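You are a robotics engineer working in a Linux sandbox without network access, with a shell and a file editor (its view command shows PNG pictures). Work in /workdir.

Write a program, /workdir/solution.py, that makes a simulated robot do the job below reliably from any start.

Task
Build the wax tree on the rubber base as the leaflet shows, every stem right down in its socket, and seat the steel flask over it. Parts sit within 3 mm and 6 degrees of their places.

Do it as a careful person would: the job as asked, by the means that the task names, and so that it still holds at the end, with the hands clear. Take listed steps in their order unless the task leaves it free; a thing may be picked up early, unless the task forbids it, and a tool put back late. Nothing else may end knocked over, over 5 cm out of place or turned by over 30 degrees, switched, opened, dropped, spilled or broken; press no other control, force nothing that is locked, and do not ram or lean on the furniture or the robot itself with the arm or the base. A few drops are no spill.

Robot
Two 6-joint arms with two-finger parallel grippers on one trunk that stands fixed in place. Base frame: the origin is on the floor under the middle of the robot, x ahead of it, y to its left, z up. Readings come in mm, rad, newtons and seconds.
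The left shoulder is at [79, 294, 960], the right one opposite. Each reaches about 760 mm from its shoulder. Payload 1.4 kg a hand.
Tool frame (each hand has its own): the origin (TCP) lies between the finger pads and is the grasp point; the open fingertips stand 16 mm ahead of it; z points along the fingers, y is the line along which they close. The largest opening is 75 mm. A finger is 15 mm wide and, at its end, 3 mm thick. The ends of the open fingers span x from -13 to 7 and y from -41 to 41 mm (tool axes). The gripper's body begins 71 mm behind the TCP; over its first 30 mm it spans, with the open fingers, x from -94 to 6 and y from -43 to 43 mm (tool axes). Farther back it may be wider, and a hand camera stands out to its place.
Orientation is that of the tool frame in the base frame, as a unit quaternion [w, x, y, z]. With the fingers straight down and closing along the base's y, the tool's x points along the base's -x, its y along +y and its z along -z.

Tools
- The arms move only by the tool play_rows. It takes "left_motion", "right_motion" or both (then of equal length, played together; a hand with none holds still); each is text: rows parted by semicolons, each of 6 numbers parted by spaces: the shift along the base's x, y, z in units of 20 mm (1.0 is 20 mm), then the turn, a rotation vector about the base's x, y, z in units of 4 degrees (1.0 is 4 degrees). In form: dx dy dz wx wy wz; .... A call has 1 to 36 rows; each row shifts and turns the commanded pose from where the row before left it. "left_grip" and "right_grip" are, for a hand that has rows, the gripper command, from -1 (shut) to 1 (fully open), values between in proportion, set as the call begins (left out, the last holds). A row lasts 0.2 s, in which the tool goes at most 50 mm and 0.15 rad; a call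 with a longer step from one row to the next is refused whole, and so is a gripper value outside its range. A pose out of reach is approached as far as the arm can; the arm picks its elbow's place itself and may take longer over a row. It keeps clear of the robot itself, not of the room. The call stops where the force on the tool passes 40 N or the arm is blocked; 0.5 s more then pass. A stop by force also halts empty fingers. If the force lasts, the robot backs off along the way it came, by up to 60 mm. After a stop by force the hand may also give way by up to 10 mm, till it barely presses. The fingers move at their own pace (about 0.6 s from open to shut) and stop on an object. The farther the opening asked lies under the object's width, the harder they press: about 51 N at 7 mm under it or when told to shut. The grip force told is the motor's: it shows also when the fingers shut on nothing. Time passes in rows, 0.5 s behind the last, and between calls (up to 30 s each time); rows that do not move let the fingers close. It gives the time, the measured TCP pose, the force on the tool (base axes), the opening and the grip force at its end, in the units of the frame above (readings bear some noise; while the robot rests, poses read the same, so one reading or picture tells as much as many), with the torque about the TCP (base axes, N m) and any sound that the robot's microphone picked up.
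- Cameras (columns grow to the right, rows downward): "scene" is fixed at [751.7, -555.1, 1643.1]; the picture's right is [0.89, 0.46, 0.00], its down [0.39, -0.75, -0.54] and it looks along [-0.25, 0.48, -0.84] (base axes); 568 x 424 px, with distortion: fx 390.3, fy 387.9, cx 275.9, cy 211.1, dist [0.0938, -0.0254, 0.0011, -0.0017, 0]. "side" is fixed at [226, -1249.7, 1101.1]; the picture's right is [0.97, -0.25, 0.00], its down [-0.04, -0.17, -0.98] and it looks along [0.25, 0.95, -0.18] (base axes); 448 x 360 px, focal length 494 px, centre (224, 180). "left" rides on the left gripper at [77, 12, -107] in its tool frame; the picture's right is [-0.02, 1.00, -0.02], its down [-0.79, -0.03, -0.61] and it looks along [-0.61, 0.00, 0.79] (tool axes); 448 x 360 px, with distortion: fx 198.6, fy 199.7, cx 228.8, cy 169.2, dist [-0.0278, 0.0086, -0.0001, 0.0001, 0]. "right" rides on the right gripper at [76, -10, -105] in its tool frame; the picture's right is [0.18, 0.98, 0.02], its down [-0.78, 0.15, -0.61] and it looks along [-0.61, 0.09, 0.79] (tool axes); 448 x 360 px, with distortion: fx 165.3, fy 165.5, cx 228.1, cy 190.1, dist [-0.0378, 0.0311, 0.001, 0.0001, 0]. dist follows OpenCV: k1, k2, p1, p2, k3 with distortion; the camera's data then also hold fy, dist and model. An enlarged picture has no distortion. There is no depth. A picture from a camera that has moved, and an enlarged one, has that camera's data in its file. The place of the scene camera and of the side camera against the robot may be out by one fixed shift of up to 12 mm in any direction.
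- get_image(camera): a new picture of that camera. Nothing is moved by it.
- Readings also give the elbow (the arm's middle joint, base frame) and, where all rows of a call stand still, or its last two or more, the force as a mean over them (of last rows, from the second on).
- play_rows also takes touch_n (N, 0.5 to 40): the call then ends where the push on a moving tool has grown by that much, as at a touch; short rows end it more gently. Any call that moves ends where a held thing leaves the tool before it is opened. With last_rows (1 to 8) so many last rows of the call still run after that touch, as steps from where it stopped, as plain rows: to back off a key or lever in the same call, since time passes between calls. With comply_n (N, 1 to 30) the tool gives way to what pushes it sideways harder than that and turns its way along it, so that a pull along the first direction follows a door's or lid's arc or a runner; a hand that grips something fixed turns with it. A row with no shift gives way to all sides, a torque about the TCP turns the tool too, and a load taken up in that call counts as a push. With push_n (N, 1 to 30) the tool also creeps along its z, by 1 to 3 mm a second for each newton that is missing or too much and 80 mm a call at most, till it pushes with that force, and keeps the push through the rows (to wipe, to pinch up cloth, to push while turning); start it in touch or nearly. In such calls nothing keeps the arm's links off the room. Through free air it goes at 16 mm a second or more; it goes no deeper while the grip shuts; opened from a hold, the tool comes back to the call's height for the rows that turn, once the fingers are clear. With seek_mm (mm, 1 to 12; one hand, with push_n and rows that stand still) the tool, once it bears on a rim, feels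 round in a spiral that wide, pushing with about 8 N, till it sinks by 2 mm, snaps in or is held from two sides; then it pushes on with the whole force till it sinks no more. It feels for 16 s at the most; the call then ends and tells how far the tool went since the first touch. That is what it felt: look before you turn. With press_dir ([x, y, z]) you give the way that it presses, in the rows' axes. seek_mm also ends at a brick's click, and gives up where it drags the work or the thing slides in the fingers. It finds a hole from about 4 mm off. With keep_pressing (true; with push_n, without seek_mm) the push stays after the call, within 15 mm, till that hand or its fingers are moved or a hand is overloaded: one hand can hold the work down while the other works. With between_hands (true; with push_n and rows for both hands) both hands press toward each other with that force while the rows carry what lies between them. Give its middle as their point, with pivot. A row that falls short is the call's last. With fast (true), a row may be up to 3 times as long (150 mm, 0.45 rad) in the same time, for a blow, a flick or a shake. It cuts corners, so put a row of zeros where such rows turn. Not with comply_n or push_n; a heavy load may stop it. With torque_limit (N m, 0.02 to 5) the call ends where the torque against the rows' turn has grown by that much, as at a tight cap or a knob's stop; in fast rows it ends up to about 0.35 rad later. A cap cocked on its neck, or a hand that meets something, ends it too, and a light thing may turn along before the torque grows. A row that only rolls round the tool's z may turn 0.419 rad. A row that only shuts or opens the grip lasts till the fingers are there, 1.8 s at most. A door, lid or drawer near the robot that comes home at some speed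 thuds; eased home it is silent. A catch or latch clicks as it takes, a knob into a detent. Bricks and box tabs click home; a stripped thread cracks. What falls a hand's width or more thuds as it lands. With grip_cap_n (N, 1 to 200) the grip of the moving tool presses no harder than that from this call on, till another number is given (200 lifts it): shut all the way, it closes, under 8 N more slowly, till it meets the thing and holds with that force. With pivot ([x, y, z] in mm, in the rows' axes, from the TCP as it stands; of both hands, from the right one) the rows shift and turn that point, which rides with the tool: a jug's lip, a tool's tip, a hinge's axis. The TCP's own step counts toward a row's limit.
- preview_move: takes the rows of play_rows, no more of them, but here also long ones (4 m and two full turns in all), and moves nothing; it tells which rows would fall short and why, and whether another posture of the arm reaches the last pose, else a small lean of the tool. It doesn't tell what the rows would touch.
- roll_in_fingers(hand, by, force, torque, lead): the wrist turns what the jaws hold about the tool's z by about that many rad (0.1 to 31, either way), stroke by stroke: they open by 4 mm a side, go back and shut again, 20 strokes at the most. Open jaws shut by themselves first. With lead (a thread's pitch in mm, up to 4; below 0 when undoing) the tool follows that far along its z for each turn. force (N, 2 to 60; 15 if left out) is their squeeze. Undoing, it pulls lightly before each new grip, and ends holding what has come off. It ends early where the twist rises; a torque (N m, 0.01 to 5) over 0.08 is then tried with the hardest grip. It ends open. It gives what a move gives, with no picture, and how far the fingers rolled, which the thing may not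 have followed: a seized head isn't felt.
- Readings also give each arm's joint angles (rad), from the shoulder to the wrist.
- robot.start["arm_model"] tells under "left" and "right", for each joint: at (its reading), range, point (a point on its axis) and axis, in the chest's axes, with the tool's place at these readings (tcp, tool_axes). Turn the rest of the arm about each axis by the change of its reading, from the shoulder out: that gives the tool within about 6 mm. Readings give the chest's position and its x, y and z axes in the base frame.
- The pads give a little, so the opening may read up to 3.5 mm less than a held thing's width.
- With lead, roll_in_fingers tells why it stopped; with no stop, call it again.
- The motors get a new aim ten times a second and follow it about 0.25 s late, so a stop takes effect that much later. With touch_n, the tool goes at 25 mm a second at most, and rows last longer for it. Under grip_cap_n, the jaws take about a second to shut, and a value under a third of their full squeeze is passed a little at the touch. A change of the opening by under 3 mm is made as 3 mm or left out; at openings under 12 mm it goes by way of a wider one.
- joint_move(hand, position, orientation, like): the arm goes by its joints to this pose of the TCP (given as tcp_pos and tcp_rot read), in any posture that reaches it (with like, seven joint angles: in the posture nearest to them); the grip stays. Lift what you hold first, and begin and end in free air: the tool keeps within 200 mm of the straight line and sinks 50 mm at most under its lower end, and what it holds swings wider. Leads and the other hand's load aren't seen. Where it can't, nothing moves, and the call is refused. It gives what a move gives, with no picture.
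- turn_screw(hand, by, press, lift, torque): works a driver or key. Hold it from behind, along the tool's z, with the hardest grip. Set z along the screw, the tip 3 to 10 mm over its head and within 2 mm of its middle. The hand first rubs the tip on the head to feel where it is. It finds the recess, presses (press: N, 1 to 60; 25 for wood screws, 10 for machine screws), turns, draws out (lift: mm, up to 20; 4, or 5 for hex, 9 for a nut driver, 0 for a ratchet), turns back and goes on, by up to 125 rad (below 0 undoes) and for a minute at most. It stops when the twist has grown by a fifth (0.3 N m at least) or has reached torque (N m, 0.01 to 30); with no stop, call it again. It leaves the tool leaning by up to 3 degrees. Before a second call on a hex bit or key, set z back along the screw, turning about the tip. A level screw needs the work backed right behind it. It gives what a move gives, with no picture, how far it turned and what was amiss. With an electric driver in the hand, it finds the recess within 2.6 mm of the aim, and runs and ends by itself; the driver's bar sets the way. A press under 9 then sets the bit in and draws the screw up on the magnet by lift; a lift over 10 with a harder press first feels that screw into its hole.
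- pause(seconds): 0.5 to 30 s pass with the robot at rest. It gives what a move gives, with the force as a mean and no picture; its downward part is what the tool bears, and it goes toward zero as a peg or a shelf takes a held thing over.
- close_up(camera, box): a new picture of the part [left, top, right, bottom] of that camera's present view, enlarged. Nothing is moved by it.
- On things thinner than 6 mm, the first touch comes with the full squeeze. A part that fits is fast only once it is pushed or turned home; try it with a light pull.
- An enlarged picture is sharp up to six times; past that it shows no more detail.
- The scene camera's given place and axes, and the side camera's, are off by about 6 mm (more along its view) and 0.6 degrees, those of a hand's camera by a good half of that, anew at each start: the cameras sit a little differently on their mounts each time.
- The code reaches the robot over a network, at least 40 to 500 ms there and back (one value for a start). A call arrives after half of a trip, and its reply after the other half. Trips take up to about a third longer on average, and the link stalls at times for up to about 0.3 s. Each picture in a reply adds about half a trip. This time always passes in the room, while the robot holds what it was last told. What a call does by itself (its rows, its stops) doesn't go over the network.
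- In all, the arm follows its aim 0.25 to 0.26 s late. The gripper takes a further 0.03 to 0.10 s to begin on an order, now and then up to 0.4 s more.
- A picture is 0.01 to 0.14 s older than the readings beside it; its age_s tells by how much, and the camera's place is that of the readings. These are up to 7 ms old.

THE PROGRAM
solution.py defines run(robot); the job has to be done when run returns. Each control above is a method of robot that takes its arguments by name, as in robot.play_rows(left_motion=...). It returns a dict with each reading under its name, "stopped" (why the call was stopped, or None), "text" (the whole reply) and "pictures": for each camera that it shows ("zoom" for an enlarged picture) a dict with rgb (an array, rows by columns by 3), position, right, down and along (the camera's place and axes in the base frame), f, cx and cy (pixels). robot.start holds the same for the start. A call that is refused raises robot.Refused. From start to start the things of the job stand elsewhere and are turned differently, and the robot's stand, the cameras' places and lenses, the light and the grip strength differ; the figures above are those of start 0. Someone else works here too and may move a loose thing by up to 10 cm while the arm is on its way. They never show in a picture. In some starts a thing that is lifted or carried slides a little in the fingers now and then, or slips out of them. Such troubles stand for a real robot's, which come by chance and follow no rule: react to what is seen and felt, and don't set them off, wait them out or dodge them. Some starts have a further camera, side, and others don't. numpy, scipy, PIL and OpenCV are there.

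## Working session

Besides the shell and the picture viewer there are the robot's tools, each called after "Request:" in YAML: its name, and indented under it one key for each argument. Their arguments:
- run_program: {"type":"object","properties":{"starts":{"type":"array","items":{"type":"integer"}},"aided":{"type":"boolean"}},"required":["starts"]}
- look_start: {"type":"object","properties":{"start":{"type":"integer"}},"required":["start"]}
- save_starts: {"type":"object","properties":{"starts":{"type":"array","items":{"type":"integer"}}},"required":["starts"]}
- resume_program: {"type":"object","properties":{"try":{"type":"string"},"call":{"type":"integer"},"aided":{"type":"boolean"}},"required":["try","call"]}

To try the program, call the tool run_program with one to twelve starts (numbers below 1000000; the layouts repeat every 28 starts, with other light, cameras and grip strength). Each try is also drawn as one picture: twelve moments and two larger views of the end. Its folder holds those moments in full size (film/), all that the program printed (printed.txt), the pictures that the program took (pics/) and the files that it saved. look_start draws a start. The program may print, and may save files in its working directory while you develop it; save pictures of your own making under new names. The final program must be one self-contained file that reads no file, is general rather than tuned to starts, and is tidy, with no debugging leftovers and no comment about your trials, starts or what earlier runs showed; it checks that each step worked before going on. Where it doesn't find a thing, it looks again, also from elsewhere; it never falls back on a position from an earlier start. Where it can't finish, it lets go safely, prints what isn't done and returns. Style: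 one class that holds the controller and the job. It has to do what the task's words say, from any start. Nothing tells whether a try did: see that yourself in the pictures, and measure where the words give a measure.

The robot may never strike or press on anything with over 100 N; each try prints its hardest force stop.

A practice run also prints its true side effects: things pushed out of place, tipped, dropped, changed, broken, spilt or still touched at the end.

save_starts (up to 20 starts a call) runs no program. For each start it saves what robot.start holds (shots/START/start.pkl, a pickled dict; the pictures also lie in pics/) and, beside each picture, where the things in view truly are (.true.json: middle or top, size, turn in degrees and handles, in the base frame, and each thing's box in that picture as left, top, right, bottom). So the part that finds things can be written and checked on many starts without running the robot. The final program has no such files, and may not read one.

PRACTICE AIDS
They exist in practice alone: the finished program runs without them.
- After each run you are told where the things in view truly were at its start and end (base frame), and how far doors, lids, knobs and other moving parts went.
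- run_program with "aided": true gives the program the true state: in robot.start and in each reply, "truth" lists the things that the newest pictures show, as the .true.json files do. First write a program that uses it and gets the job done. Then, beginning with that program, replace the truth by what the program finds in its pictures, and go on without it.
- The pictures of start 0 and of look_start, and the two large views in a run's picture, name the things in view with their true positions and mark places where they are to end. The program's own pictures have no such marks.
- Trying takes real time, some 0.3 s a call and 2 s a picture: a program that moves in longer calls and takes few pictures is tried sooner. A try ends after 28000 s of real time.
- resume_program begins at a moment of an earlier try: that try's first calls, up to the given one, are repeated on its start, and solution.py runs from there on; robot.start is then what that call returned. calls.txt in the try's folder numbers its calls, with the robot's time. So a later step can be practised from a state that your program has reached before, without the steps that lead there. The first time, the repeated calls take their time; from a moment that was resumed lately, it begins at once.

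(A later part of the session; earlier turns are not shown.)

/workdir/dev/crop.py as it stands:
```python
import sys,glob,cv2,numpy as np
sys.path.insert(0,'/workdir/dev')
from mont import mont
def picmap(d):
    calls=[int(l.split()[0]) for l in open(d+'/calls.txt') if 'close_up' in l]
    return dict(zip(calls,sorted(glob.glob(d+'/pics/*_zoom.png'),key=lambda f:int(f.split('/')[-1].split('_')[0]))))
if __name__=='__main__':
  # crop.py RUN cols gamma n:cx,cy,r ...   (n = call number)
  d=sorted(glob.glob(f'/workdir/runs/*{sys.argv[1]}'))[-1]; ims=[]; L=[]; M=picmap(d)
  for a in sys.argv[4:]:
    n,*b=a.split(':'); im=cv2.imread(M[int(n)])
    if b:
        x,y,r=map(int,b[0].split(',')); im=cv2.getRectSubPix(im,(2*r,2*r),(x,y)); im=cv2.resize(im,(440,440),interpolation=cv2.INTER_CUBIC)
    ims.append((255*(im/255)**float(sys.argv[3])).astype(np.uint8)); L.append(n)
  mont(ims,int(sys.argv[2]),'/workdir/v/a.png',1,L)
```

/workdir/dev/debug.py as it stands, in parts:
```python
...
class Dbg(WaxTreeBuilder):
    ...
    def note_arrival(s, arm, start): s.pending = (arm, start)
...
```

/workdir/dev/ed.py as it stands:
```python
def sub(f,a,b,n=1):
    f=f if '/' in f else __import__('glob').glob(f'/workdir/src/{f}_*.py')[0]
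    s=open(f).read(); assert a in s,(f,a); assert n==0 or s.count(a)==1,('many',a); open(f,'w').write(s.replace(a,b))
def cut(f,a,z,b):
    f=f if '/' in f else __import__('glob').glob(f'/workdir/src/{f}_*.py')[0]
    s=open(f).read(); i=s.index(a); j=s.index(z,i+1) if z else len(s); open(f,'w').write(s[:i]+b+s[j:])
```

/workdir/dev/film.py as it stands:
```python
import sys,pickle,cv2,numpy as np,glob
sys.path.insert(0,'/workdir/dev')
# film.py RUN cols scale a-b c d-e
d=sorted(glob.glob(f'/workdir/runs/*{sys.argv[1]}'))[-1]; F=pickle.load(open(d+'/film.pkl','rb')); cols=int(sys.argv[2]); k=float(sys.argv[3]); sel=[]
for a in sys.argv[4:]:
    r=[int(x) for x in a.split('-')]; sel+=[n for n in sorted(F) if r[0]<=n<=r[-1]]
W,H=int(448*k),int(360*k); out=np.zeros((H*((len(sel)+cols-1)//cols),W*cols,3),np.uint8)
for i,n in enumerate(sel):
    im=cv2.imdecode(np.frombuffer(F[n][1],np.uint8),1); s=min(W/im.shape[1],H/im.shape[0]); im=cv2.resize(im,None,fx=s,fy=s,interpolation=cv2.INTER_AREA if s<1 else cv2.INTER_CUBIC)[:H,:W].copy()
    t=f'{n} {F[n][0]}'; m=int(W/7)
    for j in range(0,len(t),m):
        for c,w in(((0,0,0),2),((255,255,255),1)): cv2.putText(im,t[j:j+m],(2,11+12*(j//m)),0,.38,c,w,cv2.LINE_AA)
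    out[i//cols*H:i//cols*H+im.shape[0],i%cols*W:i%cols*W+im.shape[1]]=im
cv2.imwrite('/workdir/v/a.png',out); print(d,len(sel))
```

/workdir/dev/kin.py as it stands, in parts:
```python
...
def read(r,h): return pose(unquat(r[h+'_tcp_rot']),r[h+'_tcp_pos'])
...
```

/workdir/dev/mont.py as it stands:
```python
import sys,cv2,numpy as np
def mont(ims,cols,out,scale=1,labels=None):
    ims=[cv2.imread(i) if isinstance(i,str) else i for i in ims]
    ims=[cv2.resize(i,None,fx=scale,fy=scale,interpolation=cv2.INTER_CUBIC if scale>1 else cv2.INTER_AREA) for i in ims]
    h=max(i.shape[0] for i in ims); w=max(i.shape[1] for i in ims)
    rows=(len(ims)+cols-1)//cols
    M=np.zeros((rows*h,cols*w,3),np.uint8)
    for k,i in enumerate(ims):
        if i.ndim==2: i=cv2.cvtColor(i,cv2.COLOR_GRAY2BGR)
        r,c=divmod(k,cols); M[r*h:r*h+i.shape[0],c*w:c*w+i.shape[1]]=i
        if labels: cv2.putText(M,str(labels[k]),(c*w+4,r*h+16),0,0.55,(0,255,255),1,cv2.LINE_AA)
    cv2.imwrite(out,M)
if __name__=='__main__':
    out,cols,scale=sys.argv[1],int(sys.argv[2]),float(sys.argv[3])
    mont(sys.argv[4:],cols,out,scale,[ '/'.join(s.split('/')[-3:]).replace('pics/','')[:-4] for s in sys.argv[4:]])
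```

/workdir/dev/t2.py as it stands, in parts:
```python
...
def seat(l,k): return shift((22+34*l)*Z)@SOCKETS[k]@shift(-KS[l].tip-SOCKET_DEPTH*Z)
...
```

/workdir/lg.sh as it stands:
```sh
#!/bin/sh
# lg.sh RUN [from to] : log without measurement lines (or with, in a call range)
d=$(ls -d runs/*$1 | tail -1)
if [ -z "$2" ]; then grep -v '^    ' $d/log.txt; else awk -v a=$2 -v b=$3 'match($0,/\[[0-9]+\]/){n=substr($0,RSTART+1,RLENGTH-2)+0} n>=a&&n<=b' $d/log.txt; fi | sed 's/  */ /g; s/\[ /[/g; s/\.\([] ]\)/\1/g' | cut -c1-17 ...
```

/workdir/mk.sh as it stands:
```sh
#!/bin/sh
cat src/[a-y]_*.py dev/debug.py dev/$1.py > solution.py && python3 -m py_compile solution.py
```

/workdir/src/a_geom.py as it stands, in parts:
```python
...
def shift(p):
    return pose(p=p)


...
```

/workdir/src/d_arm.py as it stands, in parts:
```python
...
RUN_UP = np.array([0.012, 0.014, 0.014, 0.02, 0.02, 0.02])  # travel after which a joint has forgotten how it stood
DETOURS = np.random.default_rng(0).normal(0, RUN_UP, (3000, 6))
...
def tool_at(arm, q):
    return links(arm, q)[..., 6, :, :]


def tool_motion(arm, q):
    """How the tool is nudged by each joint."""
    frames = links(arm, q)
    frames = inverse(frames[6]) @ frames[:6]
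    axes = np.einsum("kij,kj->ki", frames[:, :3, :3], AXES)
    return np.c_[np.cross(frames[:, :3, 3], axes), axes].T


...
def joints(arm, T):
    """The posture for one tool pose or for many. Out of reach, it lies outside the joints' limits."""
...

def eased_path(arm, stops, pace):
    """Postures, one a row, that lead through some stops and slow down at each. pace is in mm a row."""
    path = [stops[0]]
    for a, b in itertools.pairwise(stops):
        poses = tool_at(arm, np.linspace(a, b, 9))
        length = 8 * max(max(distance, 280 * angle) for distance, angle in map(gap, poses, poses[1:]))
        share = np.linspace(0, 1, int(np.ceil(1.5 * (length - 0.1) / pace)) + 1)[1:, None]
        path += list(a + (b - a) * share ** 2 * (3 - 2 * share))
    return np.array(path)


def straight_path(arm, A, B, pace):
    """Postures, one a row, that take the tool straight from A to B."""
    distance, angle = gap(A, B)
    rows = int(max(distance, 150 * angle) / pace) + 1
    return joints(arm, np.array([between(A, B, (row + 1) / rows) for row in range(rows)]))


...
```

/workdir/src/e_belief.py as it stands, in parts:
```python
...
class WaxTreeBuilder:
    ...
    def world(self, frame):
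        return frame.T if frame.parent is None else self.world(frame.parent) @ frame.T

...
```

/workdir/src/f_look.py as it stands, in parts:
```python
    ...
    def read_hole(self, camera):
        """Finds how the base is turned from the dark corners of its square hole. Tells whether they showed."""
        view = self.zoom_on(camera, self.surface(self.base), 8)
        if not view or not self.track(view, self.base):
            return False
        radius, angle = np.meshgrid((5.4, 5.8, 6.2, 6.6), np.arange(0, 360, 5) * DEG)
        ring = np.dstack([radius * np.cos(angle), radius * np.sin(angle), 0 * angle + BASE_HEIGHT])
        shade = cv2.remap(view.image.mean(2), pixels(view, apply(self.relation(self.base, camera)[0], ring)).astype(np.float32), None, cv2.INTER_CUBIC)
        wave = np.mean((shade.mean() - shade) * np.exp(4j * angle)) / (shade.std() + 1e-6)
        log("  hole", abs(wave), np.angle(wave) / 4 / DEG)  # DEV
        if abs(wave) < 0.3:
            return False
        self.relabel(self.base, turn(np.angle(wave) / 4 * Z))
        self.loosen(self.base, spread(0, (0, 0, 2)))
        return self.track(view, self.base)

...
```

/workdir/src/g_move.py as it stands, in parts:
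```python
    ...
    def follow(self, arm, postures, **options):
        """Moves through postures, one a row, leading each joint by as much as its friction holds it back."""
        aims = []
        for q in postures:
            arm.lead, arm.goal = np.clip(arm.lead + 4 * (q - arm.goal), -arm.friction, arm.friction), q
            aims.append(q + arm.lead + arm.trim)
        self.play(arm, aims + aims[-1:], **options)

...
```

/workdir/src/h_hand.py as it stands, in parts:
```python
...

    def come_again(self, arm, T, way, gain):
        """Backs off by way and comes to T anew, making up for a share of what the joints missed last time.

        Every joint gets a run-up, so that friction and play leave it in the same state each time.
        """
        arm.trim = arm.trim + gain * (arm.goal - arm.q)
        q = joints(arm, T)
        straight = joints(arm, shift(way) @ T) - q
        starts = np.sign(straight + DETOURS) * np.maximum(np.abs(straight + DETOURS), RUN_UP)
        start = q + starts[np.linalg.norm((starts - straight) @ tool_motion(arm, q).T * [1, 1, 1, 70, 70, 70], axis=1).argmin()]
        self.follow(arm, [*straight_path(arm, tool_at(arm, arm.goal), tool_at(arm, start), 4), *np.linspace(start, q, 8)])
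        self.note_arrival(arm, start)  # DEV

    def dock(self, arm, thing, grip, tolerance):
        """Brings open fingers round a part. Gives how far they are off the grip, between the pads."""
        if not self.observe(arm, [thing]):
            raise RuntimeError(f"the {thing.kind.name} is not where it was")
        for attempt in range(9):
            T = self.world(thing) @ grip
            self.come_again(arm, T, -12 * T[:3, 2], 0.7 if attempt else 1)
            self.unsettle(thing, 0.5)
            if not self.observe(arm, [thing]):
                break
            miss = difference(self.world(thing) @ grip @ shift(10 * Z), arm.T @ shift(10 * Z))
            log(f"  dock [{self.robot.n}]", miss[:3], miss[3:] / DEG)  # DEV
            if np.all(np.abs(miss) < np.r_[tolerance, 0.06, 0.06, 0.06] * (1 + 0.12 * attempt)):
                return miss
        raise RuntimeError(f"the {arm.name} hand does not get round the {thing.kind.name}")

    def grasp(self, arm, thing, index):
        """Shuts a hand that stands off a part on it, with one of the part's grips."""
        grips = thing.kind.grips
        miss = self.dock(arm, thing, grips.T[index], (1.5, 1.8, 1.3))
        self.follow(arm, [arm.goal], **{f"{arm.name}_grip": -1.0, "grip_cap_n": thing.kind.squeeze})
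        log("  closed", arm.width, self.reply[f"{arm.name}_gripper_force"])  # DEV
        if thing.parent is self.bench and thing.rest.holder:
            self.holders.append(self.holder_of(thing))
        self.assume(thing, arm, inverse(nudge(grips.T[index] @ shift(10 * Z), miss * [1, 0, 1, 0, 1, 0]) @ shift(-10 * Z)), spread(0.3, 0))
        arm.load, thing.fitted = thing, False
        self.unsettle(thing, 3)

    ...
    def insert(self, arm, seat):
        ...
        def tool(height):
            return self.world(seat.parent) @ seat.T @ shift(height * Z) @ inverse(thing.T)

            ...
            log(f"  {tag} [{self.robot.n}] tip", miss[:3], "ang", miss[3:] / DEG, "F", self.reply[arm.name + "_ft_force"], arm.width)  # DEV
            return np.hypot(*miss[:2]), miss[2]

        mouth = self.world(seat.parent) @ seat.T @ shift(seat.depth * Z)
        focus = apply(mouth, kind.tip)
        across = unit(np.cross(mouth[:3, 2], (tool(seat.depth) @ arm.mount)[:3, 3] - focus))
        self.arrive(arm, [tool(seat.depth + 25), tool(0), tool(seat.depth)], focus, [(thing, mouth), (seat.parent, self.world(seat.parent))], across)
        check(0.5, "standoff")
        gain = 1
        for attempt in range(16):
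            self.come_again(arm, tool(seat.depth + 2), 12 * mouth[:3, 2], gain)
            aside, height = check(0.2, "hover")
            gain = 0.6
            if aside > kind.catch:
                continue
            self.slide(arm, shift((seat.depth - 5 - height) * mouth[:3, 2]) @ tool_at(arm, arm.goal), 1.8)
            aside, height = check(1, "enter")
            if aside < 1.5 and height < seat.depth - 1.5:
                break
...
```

```bash
cd /workdir && ./lg.sh 018_start8 | head -40; ./lg.sh 018_start13 | head -44;  grep -B1 hole runs/018_start8/log.txt | head -12
```

```text
left friction [2.87 8.89 8.44 7.2 7.82 6.4 ] err [-28.61 4.33 -2.91 -25.99 9.68 -21.64] [-2.57 -3.73 -2.55 -0.01 -0.01 -0 ]
right friction [2.99 12.79 14.13 9.15 7.1 4.97] err [1.27 21.49 -5.55 32.8 -25.79 -16.42] [0.49 -5.55 0.9 -0.01 0 -0 ]
 hole 0.5396273597606854 2.0499162858257653
left err [-25.19 4.54 11.82 -43.05 26.28 -6.58] [-2.78 -3.42 -2.53 -0 -0.01 -0 ] 737.0938476595554
 hole 0.5293558373116953 0.27901501317016886
left err [-19.5 9.5 6.73 -33.41 16.85 9.67] [-2.91 -3.18 -2.11 -0 -0.01 -0 ] 738.3158286476369
 hole 0.5327086138955163 -0.20098182166452633
right err [-17.97 9.66 4.16 30.75 -23.65 -28.31] [0.82 -5.28 1.27 -0 0 -0.01] 739.2441683915459
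 hole 0.5325360293896754 -0.14662515122112518
right err [-15.06 21.26 -15.13 35.45 -38.16 -21.51] [0.67 -4.94 1.51 -0 0 -0 ] 740.5504781801434
CARRY sprue right 1.6620891814535368 9.9 [-0.34 -0 -0.94 21.94 0 68.78]
 dock [102] [0.67 1.59 -1.98] [0.13 0.04 0.06]
 dock [105] [1.2 0.25 0.56] [0.19 0.18 0.24]
 closed 9.3 31.9
 in hand [3.98 -0.04 0.72 0.49 1.94 0.88]
 standoff [113] tip [-1.99 2.91 39.34] ang [0.86 0.03 0.83] F [0.5, 0.0, 1.1] 9.3
 hover [116] tip [-0.2 -2.26 13.31] ang [-0.54 0.33 2.01] F [-0.4, -0.2, 0.5] 9.3
 hover [119] tip [-1.51 1.19 13.05] ang [0.72 0.01 -0.86] F [1.0, -0.4, 0.6] 9.3
 hover [122] tip [1.15 1.15 15.41] ang [0.51 -0.31 -0.13] F [-0.7, -0.5, 0.6] 9.3
 hover [125] tip [0.16 -1.55 16.97] ang [-0.04 0.36 -0.13] F [-0.2, 0.0, 0.6] 9.3
 hover [128] tip [-1.6 -1.18 16.57] ang [-0.86 1.3 2.01] F [-0.3, 0.5, 0.6] 9.3
 hover [131] tip [1.15 1.07 16.33] ang [0.59 -1.25 -1.46] F [-0.4, -0.5, 0.4] 9.3
 hover [134] tip [-0.46 -0.23 14.15] ang [-0.09 0.05 -0.18] F [1.2, -1.0, 0.1] 9.3
 enter [137] tip [-0.04 -0.33 12.9 ] ang [-0.12 0.01 -0.29] F [-0.5, 1.1, 3.0] 9.3
 hover [141] tip [0.59 -0.98 16.73] ang [-0.14 0.02 0.3 ] F [0.1, 0.2, 1.2] 9.3
 hover [144] tip [0.25 0.59 14.74] ang [-0.12 -0.06 -0.01] F [1.4, 0.5, 0.0] 9.3
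 enter [147] tip [0.34 -0.6 12.36] ang [-0.47 -0.05 0.03] F [-0.3, 0.8, 3.5] 9.3
 push0 [150] tip [0.25 -0.37 11.78] ang [-0.27 -0.01 -0.23] F [-2.3, -1.7, 8.2] 9.3
 push4 [153] tip [0.34 -0.44 11.38] ang [-0.37 -0.2 -0.24] F [-2.6, -0.3, 12.4] 9.3
 push8 [156] tip [0.26 -0.32 10.92] ang [-0.02 -0.04 -0.14] F [-3.4, -1.1, 13.4] 9.3
 push14 [159] tip [-0.03 0.3 12.11] ang [4.86 0.17 -0.6 ] F [-2.9, -2.2, 13.6] 9.3
Traceback (most recent call last):
 File "solution.py", line 1365, in run
 File "solution.py", line 1395, in main
 File "solution.py", line 1391, in carry
 File "solution.py", line 1302, in insert
 File "solution.py", line 1265, in check
RuntimeError: the sprue or the base is not where it was

left friction [7.25 11.19 9.25 6.5 9.55 6.71] err [14.67 11.24 3.5 17.08 34.83 29.55] [-2.53 -1.66 3.26 -0.01 -0 0.01]
right friction [5.93 14 12.38 9.62 6.57 5.96] err [11.87 19.87 -4.47 -2.92 3.15 4.28] [-2.45 -8.29 -5.6 -0.01 -0 -0 ]
 hole 0.508680830814268 -43.87925504627269
left err [0.44 9.52 -5.89 34.9 32.32 20.92] [-2.81 -1.64 3.31 -0.01 -0 0.01] 740.303594910331
 hole 0.5084634135260729 0.4042191113933106
left err [-0.03 9.08 -6.27 35.28 32.41 20.25] [-2.81 -1.64 3.32 -0.01 -0 0.01] 740.5469088413167
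 hole 0.5159491611742993 0.1360806517825064
right err [7.67 6.79 -6.17 5.54 9.51 -10.37] [-2.42 -8.07 -5.54 -0 -0 -0 ] 739.7893358667034
 hole 0.5057967196250077 0.19649933284346532
right err [10.48 8.47 -12.65 9.65 9.92 -4.14] [-2.54 -7.76 -5.36 -0 -0 -0 ] 740.4612152410721
CARRY sprue right 1.6941847243538009 9.9 [-0.34 0 -0.94 21.94 0 68.78]
 dock [120] [-1.41 0.24 0.06] [0.92 0.01 3.13]
 closed 9.2 27.2
 in hand [-0.71 -0.11 -0.38 0.99 -0.2 2.56]
 standoff [128] tip [-4.57 -2.32 35.09] ang [-1.77 0.49 -4.68] F [-0.2, 0.1, 0.0] 9.2
 hover [131] tip [0.77 -0.56 16.66] ang [1.03 -0.04 1.03] F [0.7, -0.5, 1.0] 9.2
 hover [134] tip [-0.4 0.03 16.07] ang [-0.22 0.36 0.28] F [-0.1, -0.1, 0.4] 9.2
 enter [137] tip [-0.11 0.02 13.41] ang [-0.28 0.57 0.38] F [-0.1, -1.1, 3.8] 9.2
 hover [141] tip [0.24 0.14 16.06] ang [0.23 0.06 0.31] F [1.2, -0.2, 0.5] 9.2
 enter [144] tip [0.23 0.18 13.58] ang [0.27 0.01 0.52] F [-0.2, -1.3, 4.2] 9.2
 hover [148] tip [0.59 -1.14 16.55] ang [-0.45 0.12 0.27] F [0.6, 0.0, 0.9] 9.2
 hover [151] tip [-0.8 0.02 15.67] ang [0.16 0.2 0.36] F [0.6, -0.8, 1.2] 9.2
 enter [154] tip [-0.03 0.15 13.56] ang [0.17 0.17 0.57] F [-1.0, -0.7, 4.0] 9.2
 hover [158] tip [-0.29 0.18 13.31] ang [0.38 0.02 1.04] F [0.3, -0.5, 1.4] 9.2
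 enter [161] tip [0.08 0.56 11.23] ang [0.38 -0.08 1.42] F [0.1, -0.6, 2.3] 9.2
 push0 [164] tip [0.03 0.38 10.92] ang [-0.03 -0.01 0.61] F [-1.4, -2.3, 8.0] 9.2
 push4 [167] tip [0.11 -0.07 10.36] ang [-0.21 1.85 0.39] F [-2.3, -2.7, 10.1] 9.2
 push8 [170] tip [-0.96 -0.41 11.7 ] ang [0.11 5.38 -0.79] F [-1.2, -0.3, 8.3] 9.2
Traceback (most recent call last):
 File "solution.py", line 1365, in run
 File "solution.py", line 1395, in main
 File "solution.py", line 1391, in carry
 File "solution.py", line 1298, in insert
 File "solution.py", line 1265, in check
RuntimeError: the sprue or the base is not where it was

      [69] left base q0.99 n730 m3 [ 1.  -0.4  0.2  0.   0.1 -0.1]
  hole 0.5396273597606854 2.0499162858257653
--
      [77] left base q0.98 n738 m0 [-0.3 -0.1  0.5  0.  -0.   0.1]
  hole 0.5293558373116953 0.27901501317016886
--
      [86] right base q0.98 n736 m1 [0.2 0.4 0.5 0.  0.  0. ]
  hole 0.5327086138955163 -0.20098182166452633
--
      [93] right base q0.98 n743 m1 [-0.3 -0.1  0.5  0.  -0.   0. ]
  hole 0.5325360293896754 -0.14662515122112518
```

```bash
cd /workdir && python3 - <<'E'
exec(open('/workdir/dev/ed.py').read())
sub('f','(shade.mean() - shade)','(shade - shade.mean())')
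cut('h','    def come_again','    def dock','''    def come_again(self, arm, T, run_up, gain):
        """Backs off and comes to T anew, making up for a share of what the joints missed last time."""
        arm.trim = arm.trim + gain * (arm.goal - arm.q)
        q = joints(arm, T)
        self.follow(arm, [*straight_path(arm, tool_at(arm, arm.goal), tool_at(arm, q + run_up), 4), *np.linspace(q + run_up, q, 8)])
        self.note_arrival(arm, q + run_up)  # DEV

''')
sub('d','''def eased_path(''','''def run_up_for(arm, T, way):
    """Where the joints start from to come to T against way: each travels far enough to forget how it stood."""
    q = joints(arm, T)
    straight = joints(arm, shift(way) @ T) - q
    starts = np.sign(straight + DETOURS) * np.maximum(np.abs(straight + DETOURS), RUN_UP)
    return starts[np.linalg.norm((starts - straight) @ tool_motion(arm, q).T * [1, 1, 1, 70, 70, 70], axis=1).argmin()]


def eased_path(''')
sub('h','''        for attempt in range(9):
            T = self.world(thing) @ grip
            self.come_again(arm, T, -12 * T[:3, 2], 0.7 if attempt else 1)''','''        run_up = run_up_for(arm, self.world(thing) @ grip, -12 * arm.T[:3, 2])
        for attempt in range(9):
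            self.come_again(arm, self.world(thing) @ grip, run_up, 0.7 if attempt else 1)''')
sub('h','''        gain = 1
''','''        gain, run_up = 1, run_up_for(arm, tool(seat.depth), 12 * mouth[:3, 2])
''')
sub('h','tool(seat.depth + 2), 12 * mouth[:3, 2], gain','tool(seat.depth + 2), run_up, gain')
sub('h','self.follow(arm, [arm.goal], **{f"{arm.name}_grip": -1.0','self.follow(arm, 4 * [arm.goal], **{f"{arm.name}_grip": -1.0')
E
./mk.sh x3
```

```text
(no output)
```

Request:
run_program:
  starts: [8,13]

```text
start 8: the program ran to its end; ended at 410 s after 305 calls; force stops 0; side effects: tree crown1 is still touched; picture: runs/019_start8/film.png
truly, at the start (base frame, mm): rubber sprue base middle [401.0, -113.0, 753.0], turned -24.0 degrees; square wax sprue middle [441.0, -312.0, 811.0], turned 134.0 degrees; wax sprue hub middle [496.0, -392.0, 759.0], turned -97.0 degrees; signet ring pattern middle [348.0, 31.0, 746.0], turned 113.0 degrees; signet ring pattern middle [471.0, 276.0, 746.0], turned -98.0 degrees; signet ring pattern middle [314.0, 192.0, 746.0], turned 40.0 degrees; signet ring pattern middle [613.0, 218.0, 746.0], turned -82.0 degrees; wax sprue hub middle [286.0, -228.0, 759.0], turned -90.0 degrees; wide band pattern middle [514.0, 164.0, 767.0], turned -140.0 degrees; wide band pattern middle [552.0, 28.0, 767.0], turned 26.0 degrees; wide band pattern middle [505.0, 77.0, 767.0], turned 130.0 degrees; wide band pattern middle [561.0, 115.0, 767.0], turned 10.0 degrees; wax sprue hub middle [545.0, -89.0, 759.0], turned 45.0 degrees; solitaire pattern middle [566.0, 159.0, 767.0], turned -66.0 degrees; solitaire pattern middle [501.0, 33.0, 767.0], turned 74.0 degrees; solitaire pattern middle [557.0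, 71.0, 767.0], turned 96.0 degrees
truly, at the end (base frame, mm): rubber sprue base middle [418.0, -126.0, 753.0], turned -24.0 degrees; square wax sprue middle [420.0, -127.0, 809.0], turned 156.0 degrees; wax sprue hub middle [496.0, -392.0, 759.0], turned -97.0 degrees; signet ring pattern middle [348.0, 31.0, 746.0], turned 113.0 degrees; signet ring pattern middle [471.0, 276.0, 746.0], turned -98.0 degrees; signet ring pattern middle [314.0, 192.0, 746.0], turned 40.0 degrees; signet ring pattern middle [613.0, 218.0, 746.0], turned -82.0 degrees; wax sprue hub middle [286.0, -228.0, 759.0], turned -90.0 degrees; wide band pattern middle [428.0, -107.0, 785.0], turned 69.0 degrees; wide band pattern middle [551.0, 28.0, 767.0], turned 26.0 degrees; wide band pattern middle [504.0, 77.0, 767.0], turned 130.0 degrees; wide band pattern middle [560.0, 116.0, 767.0], turned 10.0 degrees; wax sprue hub middle [419.0, -126.0, 781.0], turned 67.0 degrees; solitaire pattern middle [564.0, 159.0, 767.0], turned -65.0 degrees; solitaire pattern middle [443.0, -138.0, 791.0], turned -23.0 degrees; solitaire pattern middle [555.0, 72.0, 767.0], turned 96.0 degrees
bench 740.867803109193 missing [] yaw [ -0.02  -0.04 -25.06]
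"solution.py", line 1401, in main
    try: carry(b,kind,h,SOCKETS[k]@shift(-kind.tip-8*Z),8)
         ~~~~~^^^^^^^^^^^^^^^^^^^^^^^^^^^^^^^^^^^^^^^^^^^^
  File "solution.py", line 1393, in carry
    b.pick(a,thing,i); b.insert(a,seats[s])
                       ~~~~~~~~^^^^^^^^^^^^
  File "solution.py", line 1280, in insert
    aside, height = check(0.2, "hover")
                    ~~~~~^^^^^^^^^^^^^^
  File "solution.py", line 1267, in check
    raise RuntimeError(f"the {kind.name} or the {seat.parent.kind.name} is not where it was")
RuntimeError: the solitaire or the hub is not where it was

calls 305 time 497 wait 455

start 13: the program ran to its end; ended at 161 s after 168 calls; force stops 0; side effects: none; picture: runs/019_start13/film.png
truly, at the start (base frame, mm): rubber sprue base middle [335.0, -91.0, 753.0], turned -17.0 degrees; square wax sprue middle [504.0, -250.0, 810.0], turned 169.0 degrees; wax sprue hub middle [319.0, -245.0, 759.0], turned -127.0 degrees; signet ring pattern middle [324.0, 232.0, 745.0], turned -134.0 degrees; signet ring pattern middle [337.0, 38.0, 745.0], turned -139.0 degrees; signet ring pattern middle [492.0, -97.0, 745.0], turned -31.0 degrees; signet ring pattern middle [329.0, 105.0, 745.0], turned -48.0 degrees; wax sprue hub middle [476.0, -176.0, 759.0], turned 88.0 degrees; wide band pattern middle [542.0, 92.0, 766.0], turned 59.0 degrees; wide band pattern middle [485.0, 131.0, 766.0], turned 176.0 degrees; wide band pattern middle [490.0, 87.0, 766.0], turned -87.0 degrees; wide band pattern middle [546.0, 49.0, 766.0], turned 140.0 degrees; wax sprue hub middle [243.0, -239.0, 759.0], turned -107.0 degrees; solitaire pattern middle [495.0, 43.0, 767.0], turned 145.0 degrees; solitaire pattern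 middle [537.0, 136.0, 767.0], turned 16.0 degrees; solitaire pattern middle [481.0, 174.0, 767.0], turned 135.0 degrees
truly, at the end (base frame, mm): rubber sprue base middle [335.0, -91.0, 753.0], turned -17.0 degrees; square wax sprue middle [335.0, -91.0, 808.0], turned 165.0 degrees; wax sprue hub middle [319.0, -245.0, 759.0], turned -127.0 degrees; signet ring pattern middle [324.0, 232.0, 745.0], turned -134.0 degrees; signet ring pattern middle [337.0, 38.0, 745.0], turned -139.0 degrees; signet ring pattern middle [492.0, -97.0, 745.0], turned -31.0 degrees; signet ring pattern middle [329.0, 105.0, 745.0], turned -48.0 degrees; wax sprue hub middle [476.0, -176.0, 759.0], turned 88.0 degrees; wide band pattern middle [542.0, 92.0, 766.0], turned 59.0 degrees; wide band pattern middle [485.0, 131.0, 766.0], turned 176.0 degrees; wide band pattern middle [490.0, 87.0, 766.0], turned -87.0 degrees; wide band pattern middle [546.0, 49.0, 766.0], turned 140.0 degrees; wax sprue hub middle [243.0, -239.0, 759.0], turned -107.0 degrees; solitaire pattern middle [495.0, 43.0, 767.0], turned 145.0 degrees; solitaire pattern middle [537.0, 136.0, 767.0], turned 16.0 degrees; solitaire pattern middle [481.0, 174.0, 767.0], turned 135.0 degrees
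bench 740.8022937050897 missing ['wide band'] yaw [-0.02  0.01 73.49]
^^^^^^^^^^^^^^^^^^^^
  File "solution.py", line 1191, in arrive
    self.travel(arm, postures[0])
    ~~~~~~~~~~~^^^^^^^^^^^^^^^^^^
  File "solution.py", line 1173, in travel
    self.follow(arm, path)
    ~~~~~~~~~~~^^^^^^^^^^^
  File "solution.py", line 1099, in follow
    self.play(arm, aims + aims[-1:], **options)
    ~~~~~~~~~^^^^^^^^^^^^^^^^^^^^^^^^^^^^^^^^^^
  File "solution.py", line 1079, in play
    raise RuntimeError(f"the {arm.name} arm was stopped: {reason}")
RuntimeError: the left arm was stopped: row 19 (row 19: the arm would meet the robot's body; short by 20.0 mm and 0.0 rad)

calls 168 time 160 wait 140
```

```bash
cd /workdir && ./lg.sh 019_start8 | sed -n '/CARRY/,$p' | cut -c1-110; ./lg.sh 019_start13 | sed -n '/CARRY/,$p' | cut -c1-110
```

```text
CARRY sprue right 1.6468548623518897 9.9 [-0.34 -0 -0.94 21.94 0 68.78]
 dock [102] [0.86 0.92 -1.67] [0.32 0.15 -0.01]
 dock [105] [0.49 -0.29 0.63] [0.19 0.32 0.75]
 closed 9.3 31.9
 in hand [3.15 -0.02 0.95 0.46 1.76 1.03]
 standoff [113] tip [-0.82 0.57 40.05] ang [1.25 0.52 0.27] F [0.3, -0.6, 1.4] 9.3
 hover [116] tip [-0.9 2.06 13.33] ang [0.43 0.45 0.35] F [-0.6, -0.1, 2.5] 9.3
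 hover [119] tip [-1.49 0.2 12.8 ] ang [0.43 -0.01 0.13] F [-0.2, -0.1, 1.1] 9.3
 hover [122] tip [0.33 1.24 16.55] ang [0.05 0.15 0.21] F [0.0, 0.1, 0.7] 9.3
 hover [125] tip [0.27 -0.74 16.92] ang [-0.35 0.19 -0.02] F [-0.1, 0.3, 0.5] 9.3
 enter [128] tip [-0.5 0.03 10.86] ang [0.12 0.27 -0.03] F [-0.8, 0.1, 2.7] 9.3
 push0 [131] tip [-0.1 0.14 3.59] ang [-0.28 -0.02 0.36] F [0.1, -0.7, 0.8] 9.3
 push4 [134] tip [-0.42 -0.07 -3.83] ang [-0.47 0.28 0.81] F [0.3, 0.3, 1.7] 9.3
 push8 [137] tip [-0.35 0.07 -3.97] ang [-0.25 0.05 0.13] F [-1.8, -0.1, 6.7] 9.3
 push14 [140] tip [-0.33 0.32 -4.78] ang [0.25 0.06 0.07] F [-0.8, 0.2, 8.7] 9.3
 released [145] tip [-0.39 0.02 -4.78] ang [0.28 0.09 0.82] F [-0.6, -0.8, -1.1] 22.3
 rel [-0.02 -0.39 3.22 0.14 0.29 90.35]
CARRY hub left 4.079133823672221 16.1 [-0.77 -0 -0.64 22.45 0 27 ]
 dock [153] [-1.16 0.02 -0.59] [0.07 0.09 0.25]
 closed 15.7 8.1
 in hand [-0.86 0.38 -1.34 0.34 -0.44 -0.12]
 standoff [161] tip [-5.54 2.35 121.23] ang [0.07 -0.29 -0.62] F [0.0, -1.0, 0.8] 15.7
 hover [164] tip [-0.67 0.19 102.03] ang [-1.28 0.25 -0.14] F [-0.1, -0.8, 0.7] 15.7
 enter [167] tip [-0.24 -0.28 97.93] ang [-1.52 0.48 0.53] F [-0.8, 0.0, 0.7] 15.7
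 down [170] tip [-0.18 0.28 75.24] ang [0.72 -0.4 0.12] F [-0.6, 0.9, -0.3] 15.7
 down [173] tip [0.34 -0.24 55.81] ang [0.06 -0.56 0.61] F [-0.2, -0.2, 2.1] 15.7
 down [176] tip [-0.43 -0.39 35.79] ang [-0.27 0.71 0.97] F [-0.2, -0.5, 0.6] 15.7
 down [179] tip [-0.56 1.33 16.15] ang [0.1 0.55 1.06] F [-0.5, 0.5, 1.0] 15.7
 push0 [182] tip [0.83 1.25 -1.61] ang [0.63 -0.34 0.98] F [-1.0, -1.1, 1.1] 15.7
 push4 [185] tip [0.42 2.17 -4.72] ang [-0.37 0.23 0.55] F [-1.2, -0.2, 2.6] 15.7
 push8 [188] tip [0.53 3.15 -4.42] ang [-0.26 -0.07 0.75] F [-2.8, 2.4, 4.1] 15.7
 push14 [191] tip [0.49 2.63 -4.07] ang [1.15 -0.04 0.75] F [-3.8, 2.9, 4.3] 15.7
 released [196] tip [0.45 0.67 -4.08] ang [1.09 0.39 2.09] F [1.8, -2.2, -1.1] 28.7
 rel [0.45 0.67 14.7 1.09 0.38 2.08]
CARRY wide band left 2.4468636236205406 7.9 [-0.17 0 -0.98 0 0 11 ]
 dock [203] [1.25 1.19 -0.64] [0.37 -0.26 -0.11]
 closed 7.8 35.4
 in hand [2.4 0.25 1.58 -0.59 -2.27 -0.11]
 standoff [212] tip [-6.55 4.15 34.47] ang [0.91 -0.49 1.32] F [0.6, -0.6, 1.1] 7.8
 hover [215] tip [-0.19 -0.29 9.11] ang [0.67 0.15 0.58] F [-0.6, 0.0, 0.3] 7.8
 enter [218] tip [-0.01 0.35 4.13] ang [-1.97 0.17 -2.22] F [0.4, -0.6, 1.4] 7.8
 push0 [221] tip [-0.71 -0.1 0.29] ang [0.21 0.57 -0.64] F [2.6, -2.3, 0.4] 7.8
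 push4 [224] tip [0.21 -0.1 0.55] ang [-0.34 -0.74 0.36] F [-1.2, 2.8, 1.4] 7.8
 push8 [227] tip [0.28 0.08 0.71] ang [-0.32 -0.7 1.55] F [-0.2, 3.7, 3.8] 7.8
 push14 [230] tip [0.03 -0.13 0.64] ang [-1.07 -0.11 1.5 ] F [-2.9, 6.0, 5.6] 7.8
 released [235] tip [0.29 0.35 0.87] ang [1.61 -5.31 1.12] F [-1.7, 0.5, -1.5] 20.6
 rel [26.1 0.34 26.03 -61.17 -1.85 -166.65]
CARRY solitaire left 2.5463769454372542 6.7 [-0.34 -0 -0.94 -0 -0 15 ]
 dock [243] [2.71 0.01 -0.4 ] [0.27 0.39 -0.07]
 dock [246] [-0.31 0.53 -0.18] [-0.21 -0.01 -0.3 ]
 closed 5.5 22.0
 in hand [-0.67 -0.24 0.72 -3.93 -0.94 0.88]
 standoff [254] tip [-0.29 -0.91 30.76] ang [-0.88 -0.54 -0.2 ] F [-0.3, -0.2, 1.0] 5.5
 hover [257] tip [0.27 1.03 11.25] ang [0.01 -0.35 -0.06] F [-1.3, 1.4, 0.6] 5.5
 hover [260] tip [-0.12 2.4 10.05] ang [0.18 0.18 -0.1 ] F [-0.8, 1.2, 1.6] 5.5
 hover [263] tip [0.84 0.26 10.1 ] ang [-0.11 -0.17 -0 ] F [-1.7, 2.6, 0.5] 5.5
 enter [266] tip [0.28 -0.23 2.38] ang [0.4 -0.81 -2.4 ] F [-1.3, 2.7, 0.4] 5.5
 push0 [269] tip [-0.04 -0.48 1.39] ang [-1.05 -0.47 1.13] F [-2.1, 2.2, 2.3] 5.5
 push4 [272] tip [-0.06 -0.23 1.42] ang [-0.73 -0.52 -0.12] F [-2.8, 1.9, 3.0] 5.5
 push8 [275] tip [-0.06 -0.28 1.22] ang [-0.56 0.29 -0.42] F [-2.2, 0.7, 3.0] 5.5
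 push14 [278] tip [0.39 -0.98 0.95] ang [-2.69 0.54 -0.84] F [-3.8, 2.4, 5.1] 5.5
 released [283] tip [0.41 -0.43 1.44] ang [-1.21 4.54 0.54] F [0.7, -1.2, -1.1] 18.3
 rel [-0.05 26 25.38 -31.64 30.05 86.52]
no plan 2
CARRY solitaire right 2.9125018059234153 6.7 [-0.5 0 -0.87 0 0 11 ]
 dock [291] [-3.74 -4.6 -3.48] [-3.85 -0.52 -1.08]
 dock [294] [-0.17 0.18 -0.27] [2.83 0.09 -0.39]
 closed 5.5 22.8
 in hand [-1.92 0.04 2.19 2.8 -2.49 -0.31]
 standoff [302] tip [-1.15 -0.92 29.61] ang [0.45 0.1 0.71] F [-0.1, -0.4, 1.0] 5.5
Traceback (most recent call last):
 File "solution.py", line 1367, in run
 File "solution.py", line 1401, in main
 File "solution.py", line 1393, in carry
 File "solution.py", line 1280, in insert
 File "solution.py", line 1267, in check
RuntimeError: the solitaire or the hub is not where it was

CARRY sprue right 1.6631097701185211 9.9 [-0.34 0 -0.94 21.94 0 68.78]
 dock [120] [-2.33 1.49 -2.01] [0.19 -0.06 0.55]
 dock [123] [1.91 -0.4 -0.92] [0.65 0.26 1.58]
 dock [126] [-0.38 -0.45 -0.72] [0.26 -0.24 1.31]
 closed 9.2 26.4
 in hand [-0.98 -0.14 -1.27 1.34 -1.05 2.74]
 standoff [134] tip [-2.15 -0.52 38.09] ang [-0.58 0.44 0.05] F [0.0, -0.4, 0.9] 9.2
 hover [137] tip [-0.64 -0.86 15.49] ang [-0.18 -0.11 -0.07] F [0.0, 1.4, 0.8] 9.2
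 hover [140] tip [-0.23 -1.01 14.62] ang [-0.33 -0.08 -0.17] F [0.9, 0.5, 1.1] 9.2
 hover [143] tip [-0.01 -0.12 16.2 ] ang [-0.28 -0.15 -0.09] F [-0.1, 0.8, 0.6] 9.2
 enter [146] tip [-0.12 -0.51 7.81] ang [-0.51 -0.25 -0.87] F [-0.2, 1.0, 1.3] 9.2
 push0 [149] tip [-0.21 -0.36 -1.23] ang [-0.08 0.4 -1.06] F [-0.2, -0.1, 1.0] 9.2
 push4 [152] tip [-0.16 -0.19 -4.05] ang [0.09 0.16 -0.88] F [0.1, 0.0, 1.1] 9.2
 push8 [155] tip [-0.41 -0.44 -5.17] ang [-0.14 0.3 -0.95] F [-0.8, -1.5, 2.6] 9.2
 push14 [158] tip [-0.35 -0.32 -5.18] ang [-0.13 0.27 -0.41] F [-0.5, -0.5, 8.3] 9.2
 released [163] tip [0.06 -0.27 -4.63] ang [-0.24 -0.1 1.56] F [0.1, -0.4, -1.8] 22.3
 rel [-0.27 -0.06 3.37 -0.27 0.11 -87.98]
CARRY hub left 4.26959844311047 16.1 [-0.64 -0 -0.77 19 0 30.45]
Traceback (most recent call last):
 File "solution.py", line 1367, in run
 File "solution.py", line 1399, in main
 File "solution.py", line 1393, in carry
 File "solution.py", line 1235, in pick
 File "solution.py", line 1191, in arrive
 File "solution.py", line 1173, in travel
 File "solution.py", line 1099, in follow
 File "solution.py", line 1079, in play
RuntimeError: the left arm was stopped: row 19 (row 19: the arm would meet the robot's body; short by 20.0 mm 
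```

```bash
cd /workdir && export OMP_NUM_THREADS=1 && python3 dev/film.py 019_start8 4 1 144-145 195-196 214-215 229-230 234-235 304-305
```

```text
/workdir/runs/019_start8 12
```

View /workdir/v/a.png

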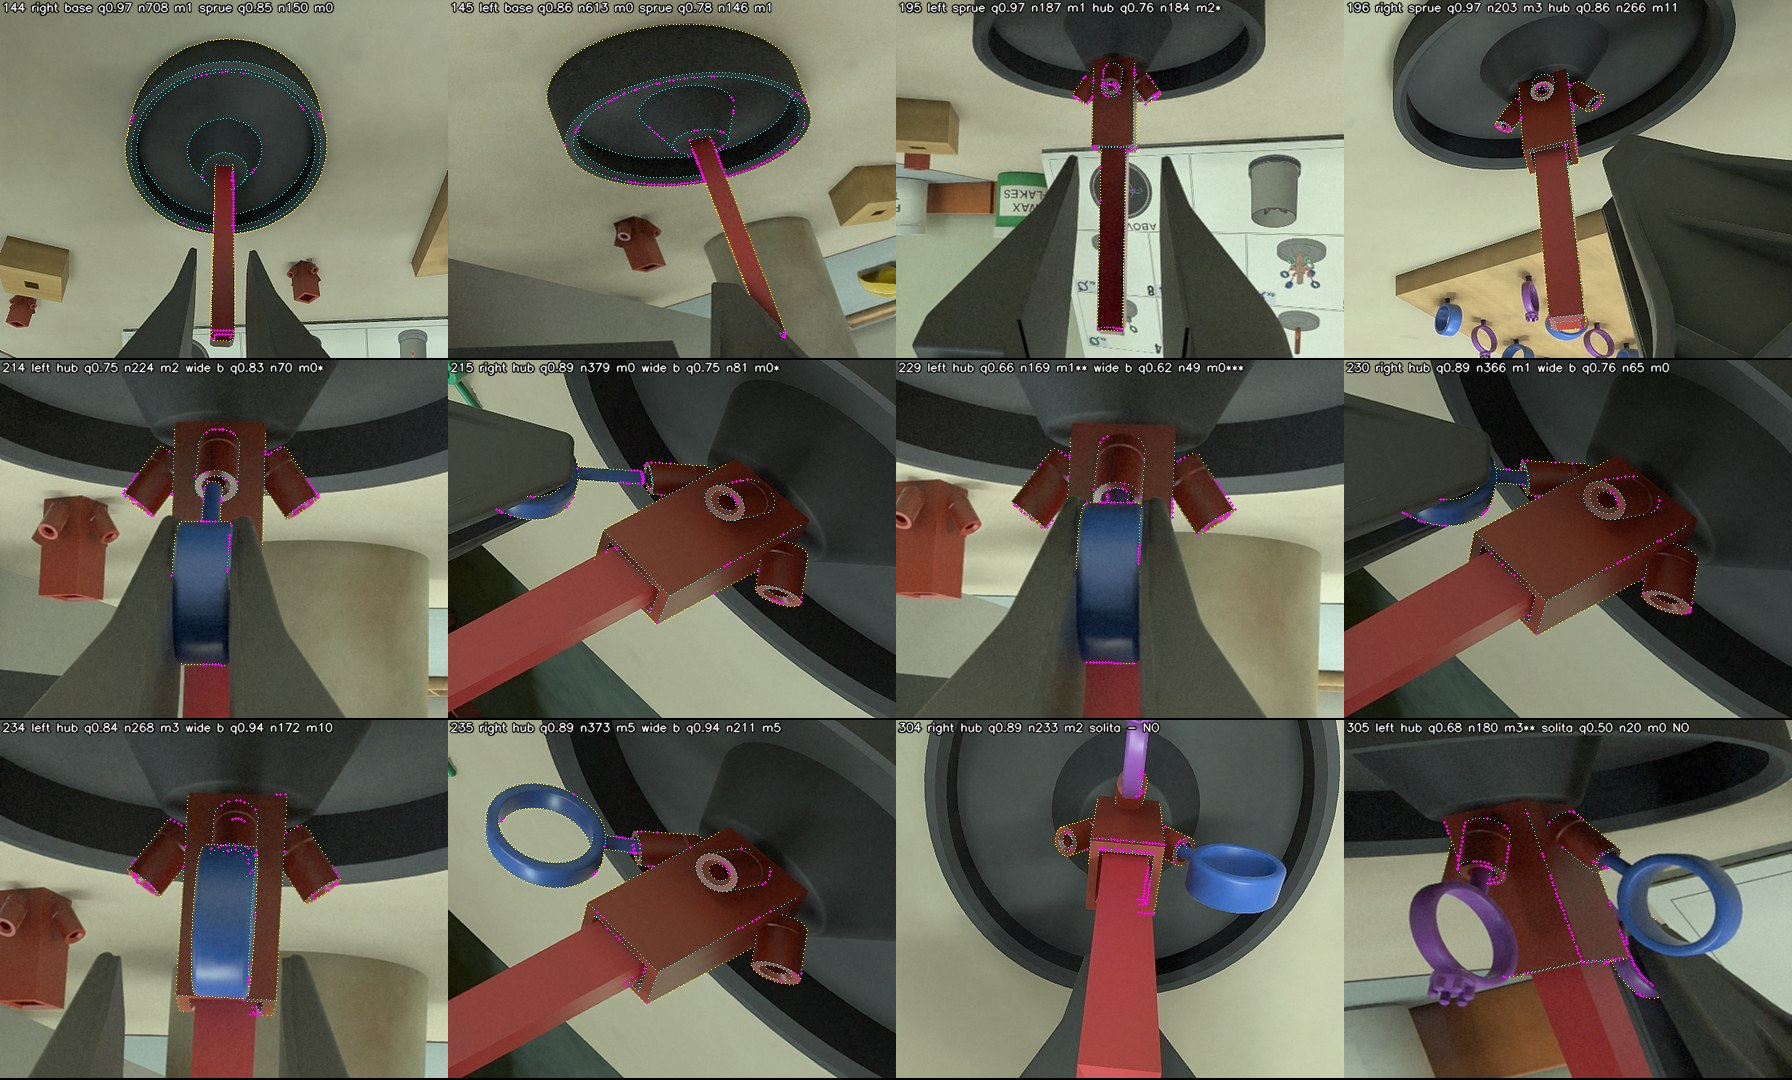

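```bash
cd /workdir && export OMP_NUM_THREADS=1 && python3 dev/crop.py 019_start8 3 0.7 144:223,330,25 196:222,318,30 235:200,130,60 215:190,115,50 235:190,235,70 304:220,130,70
```

```text
(no output)
```

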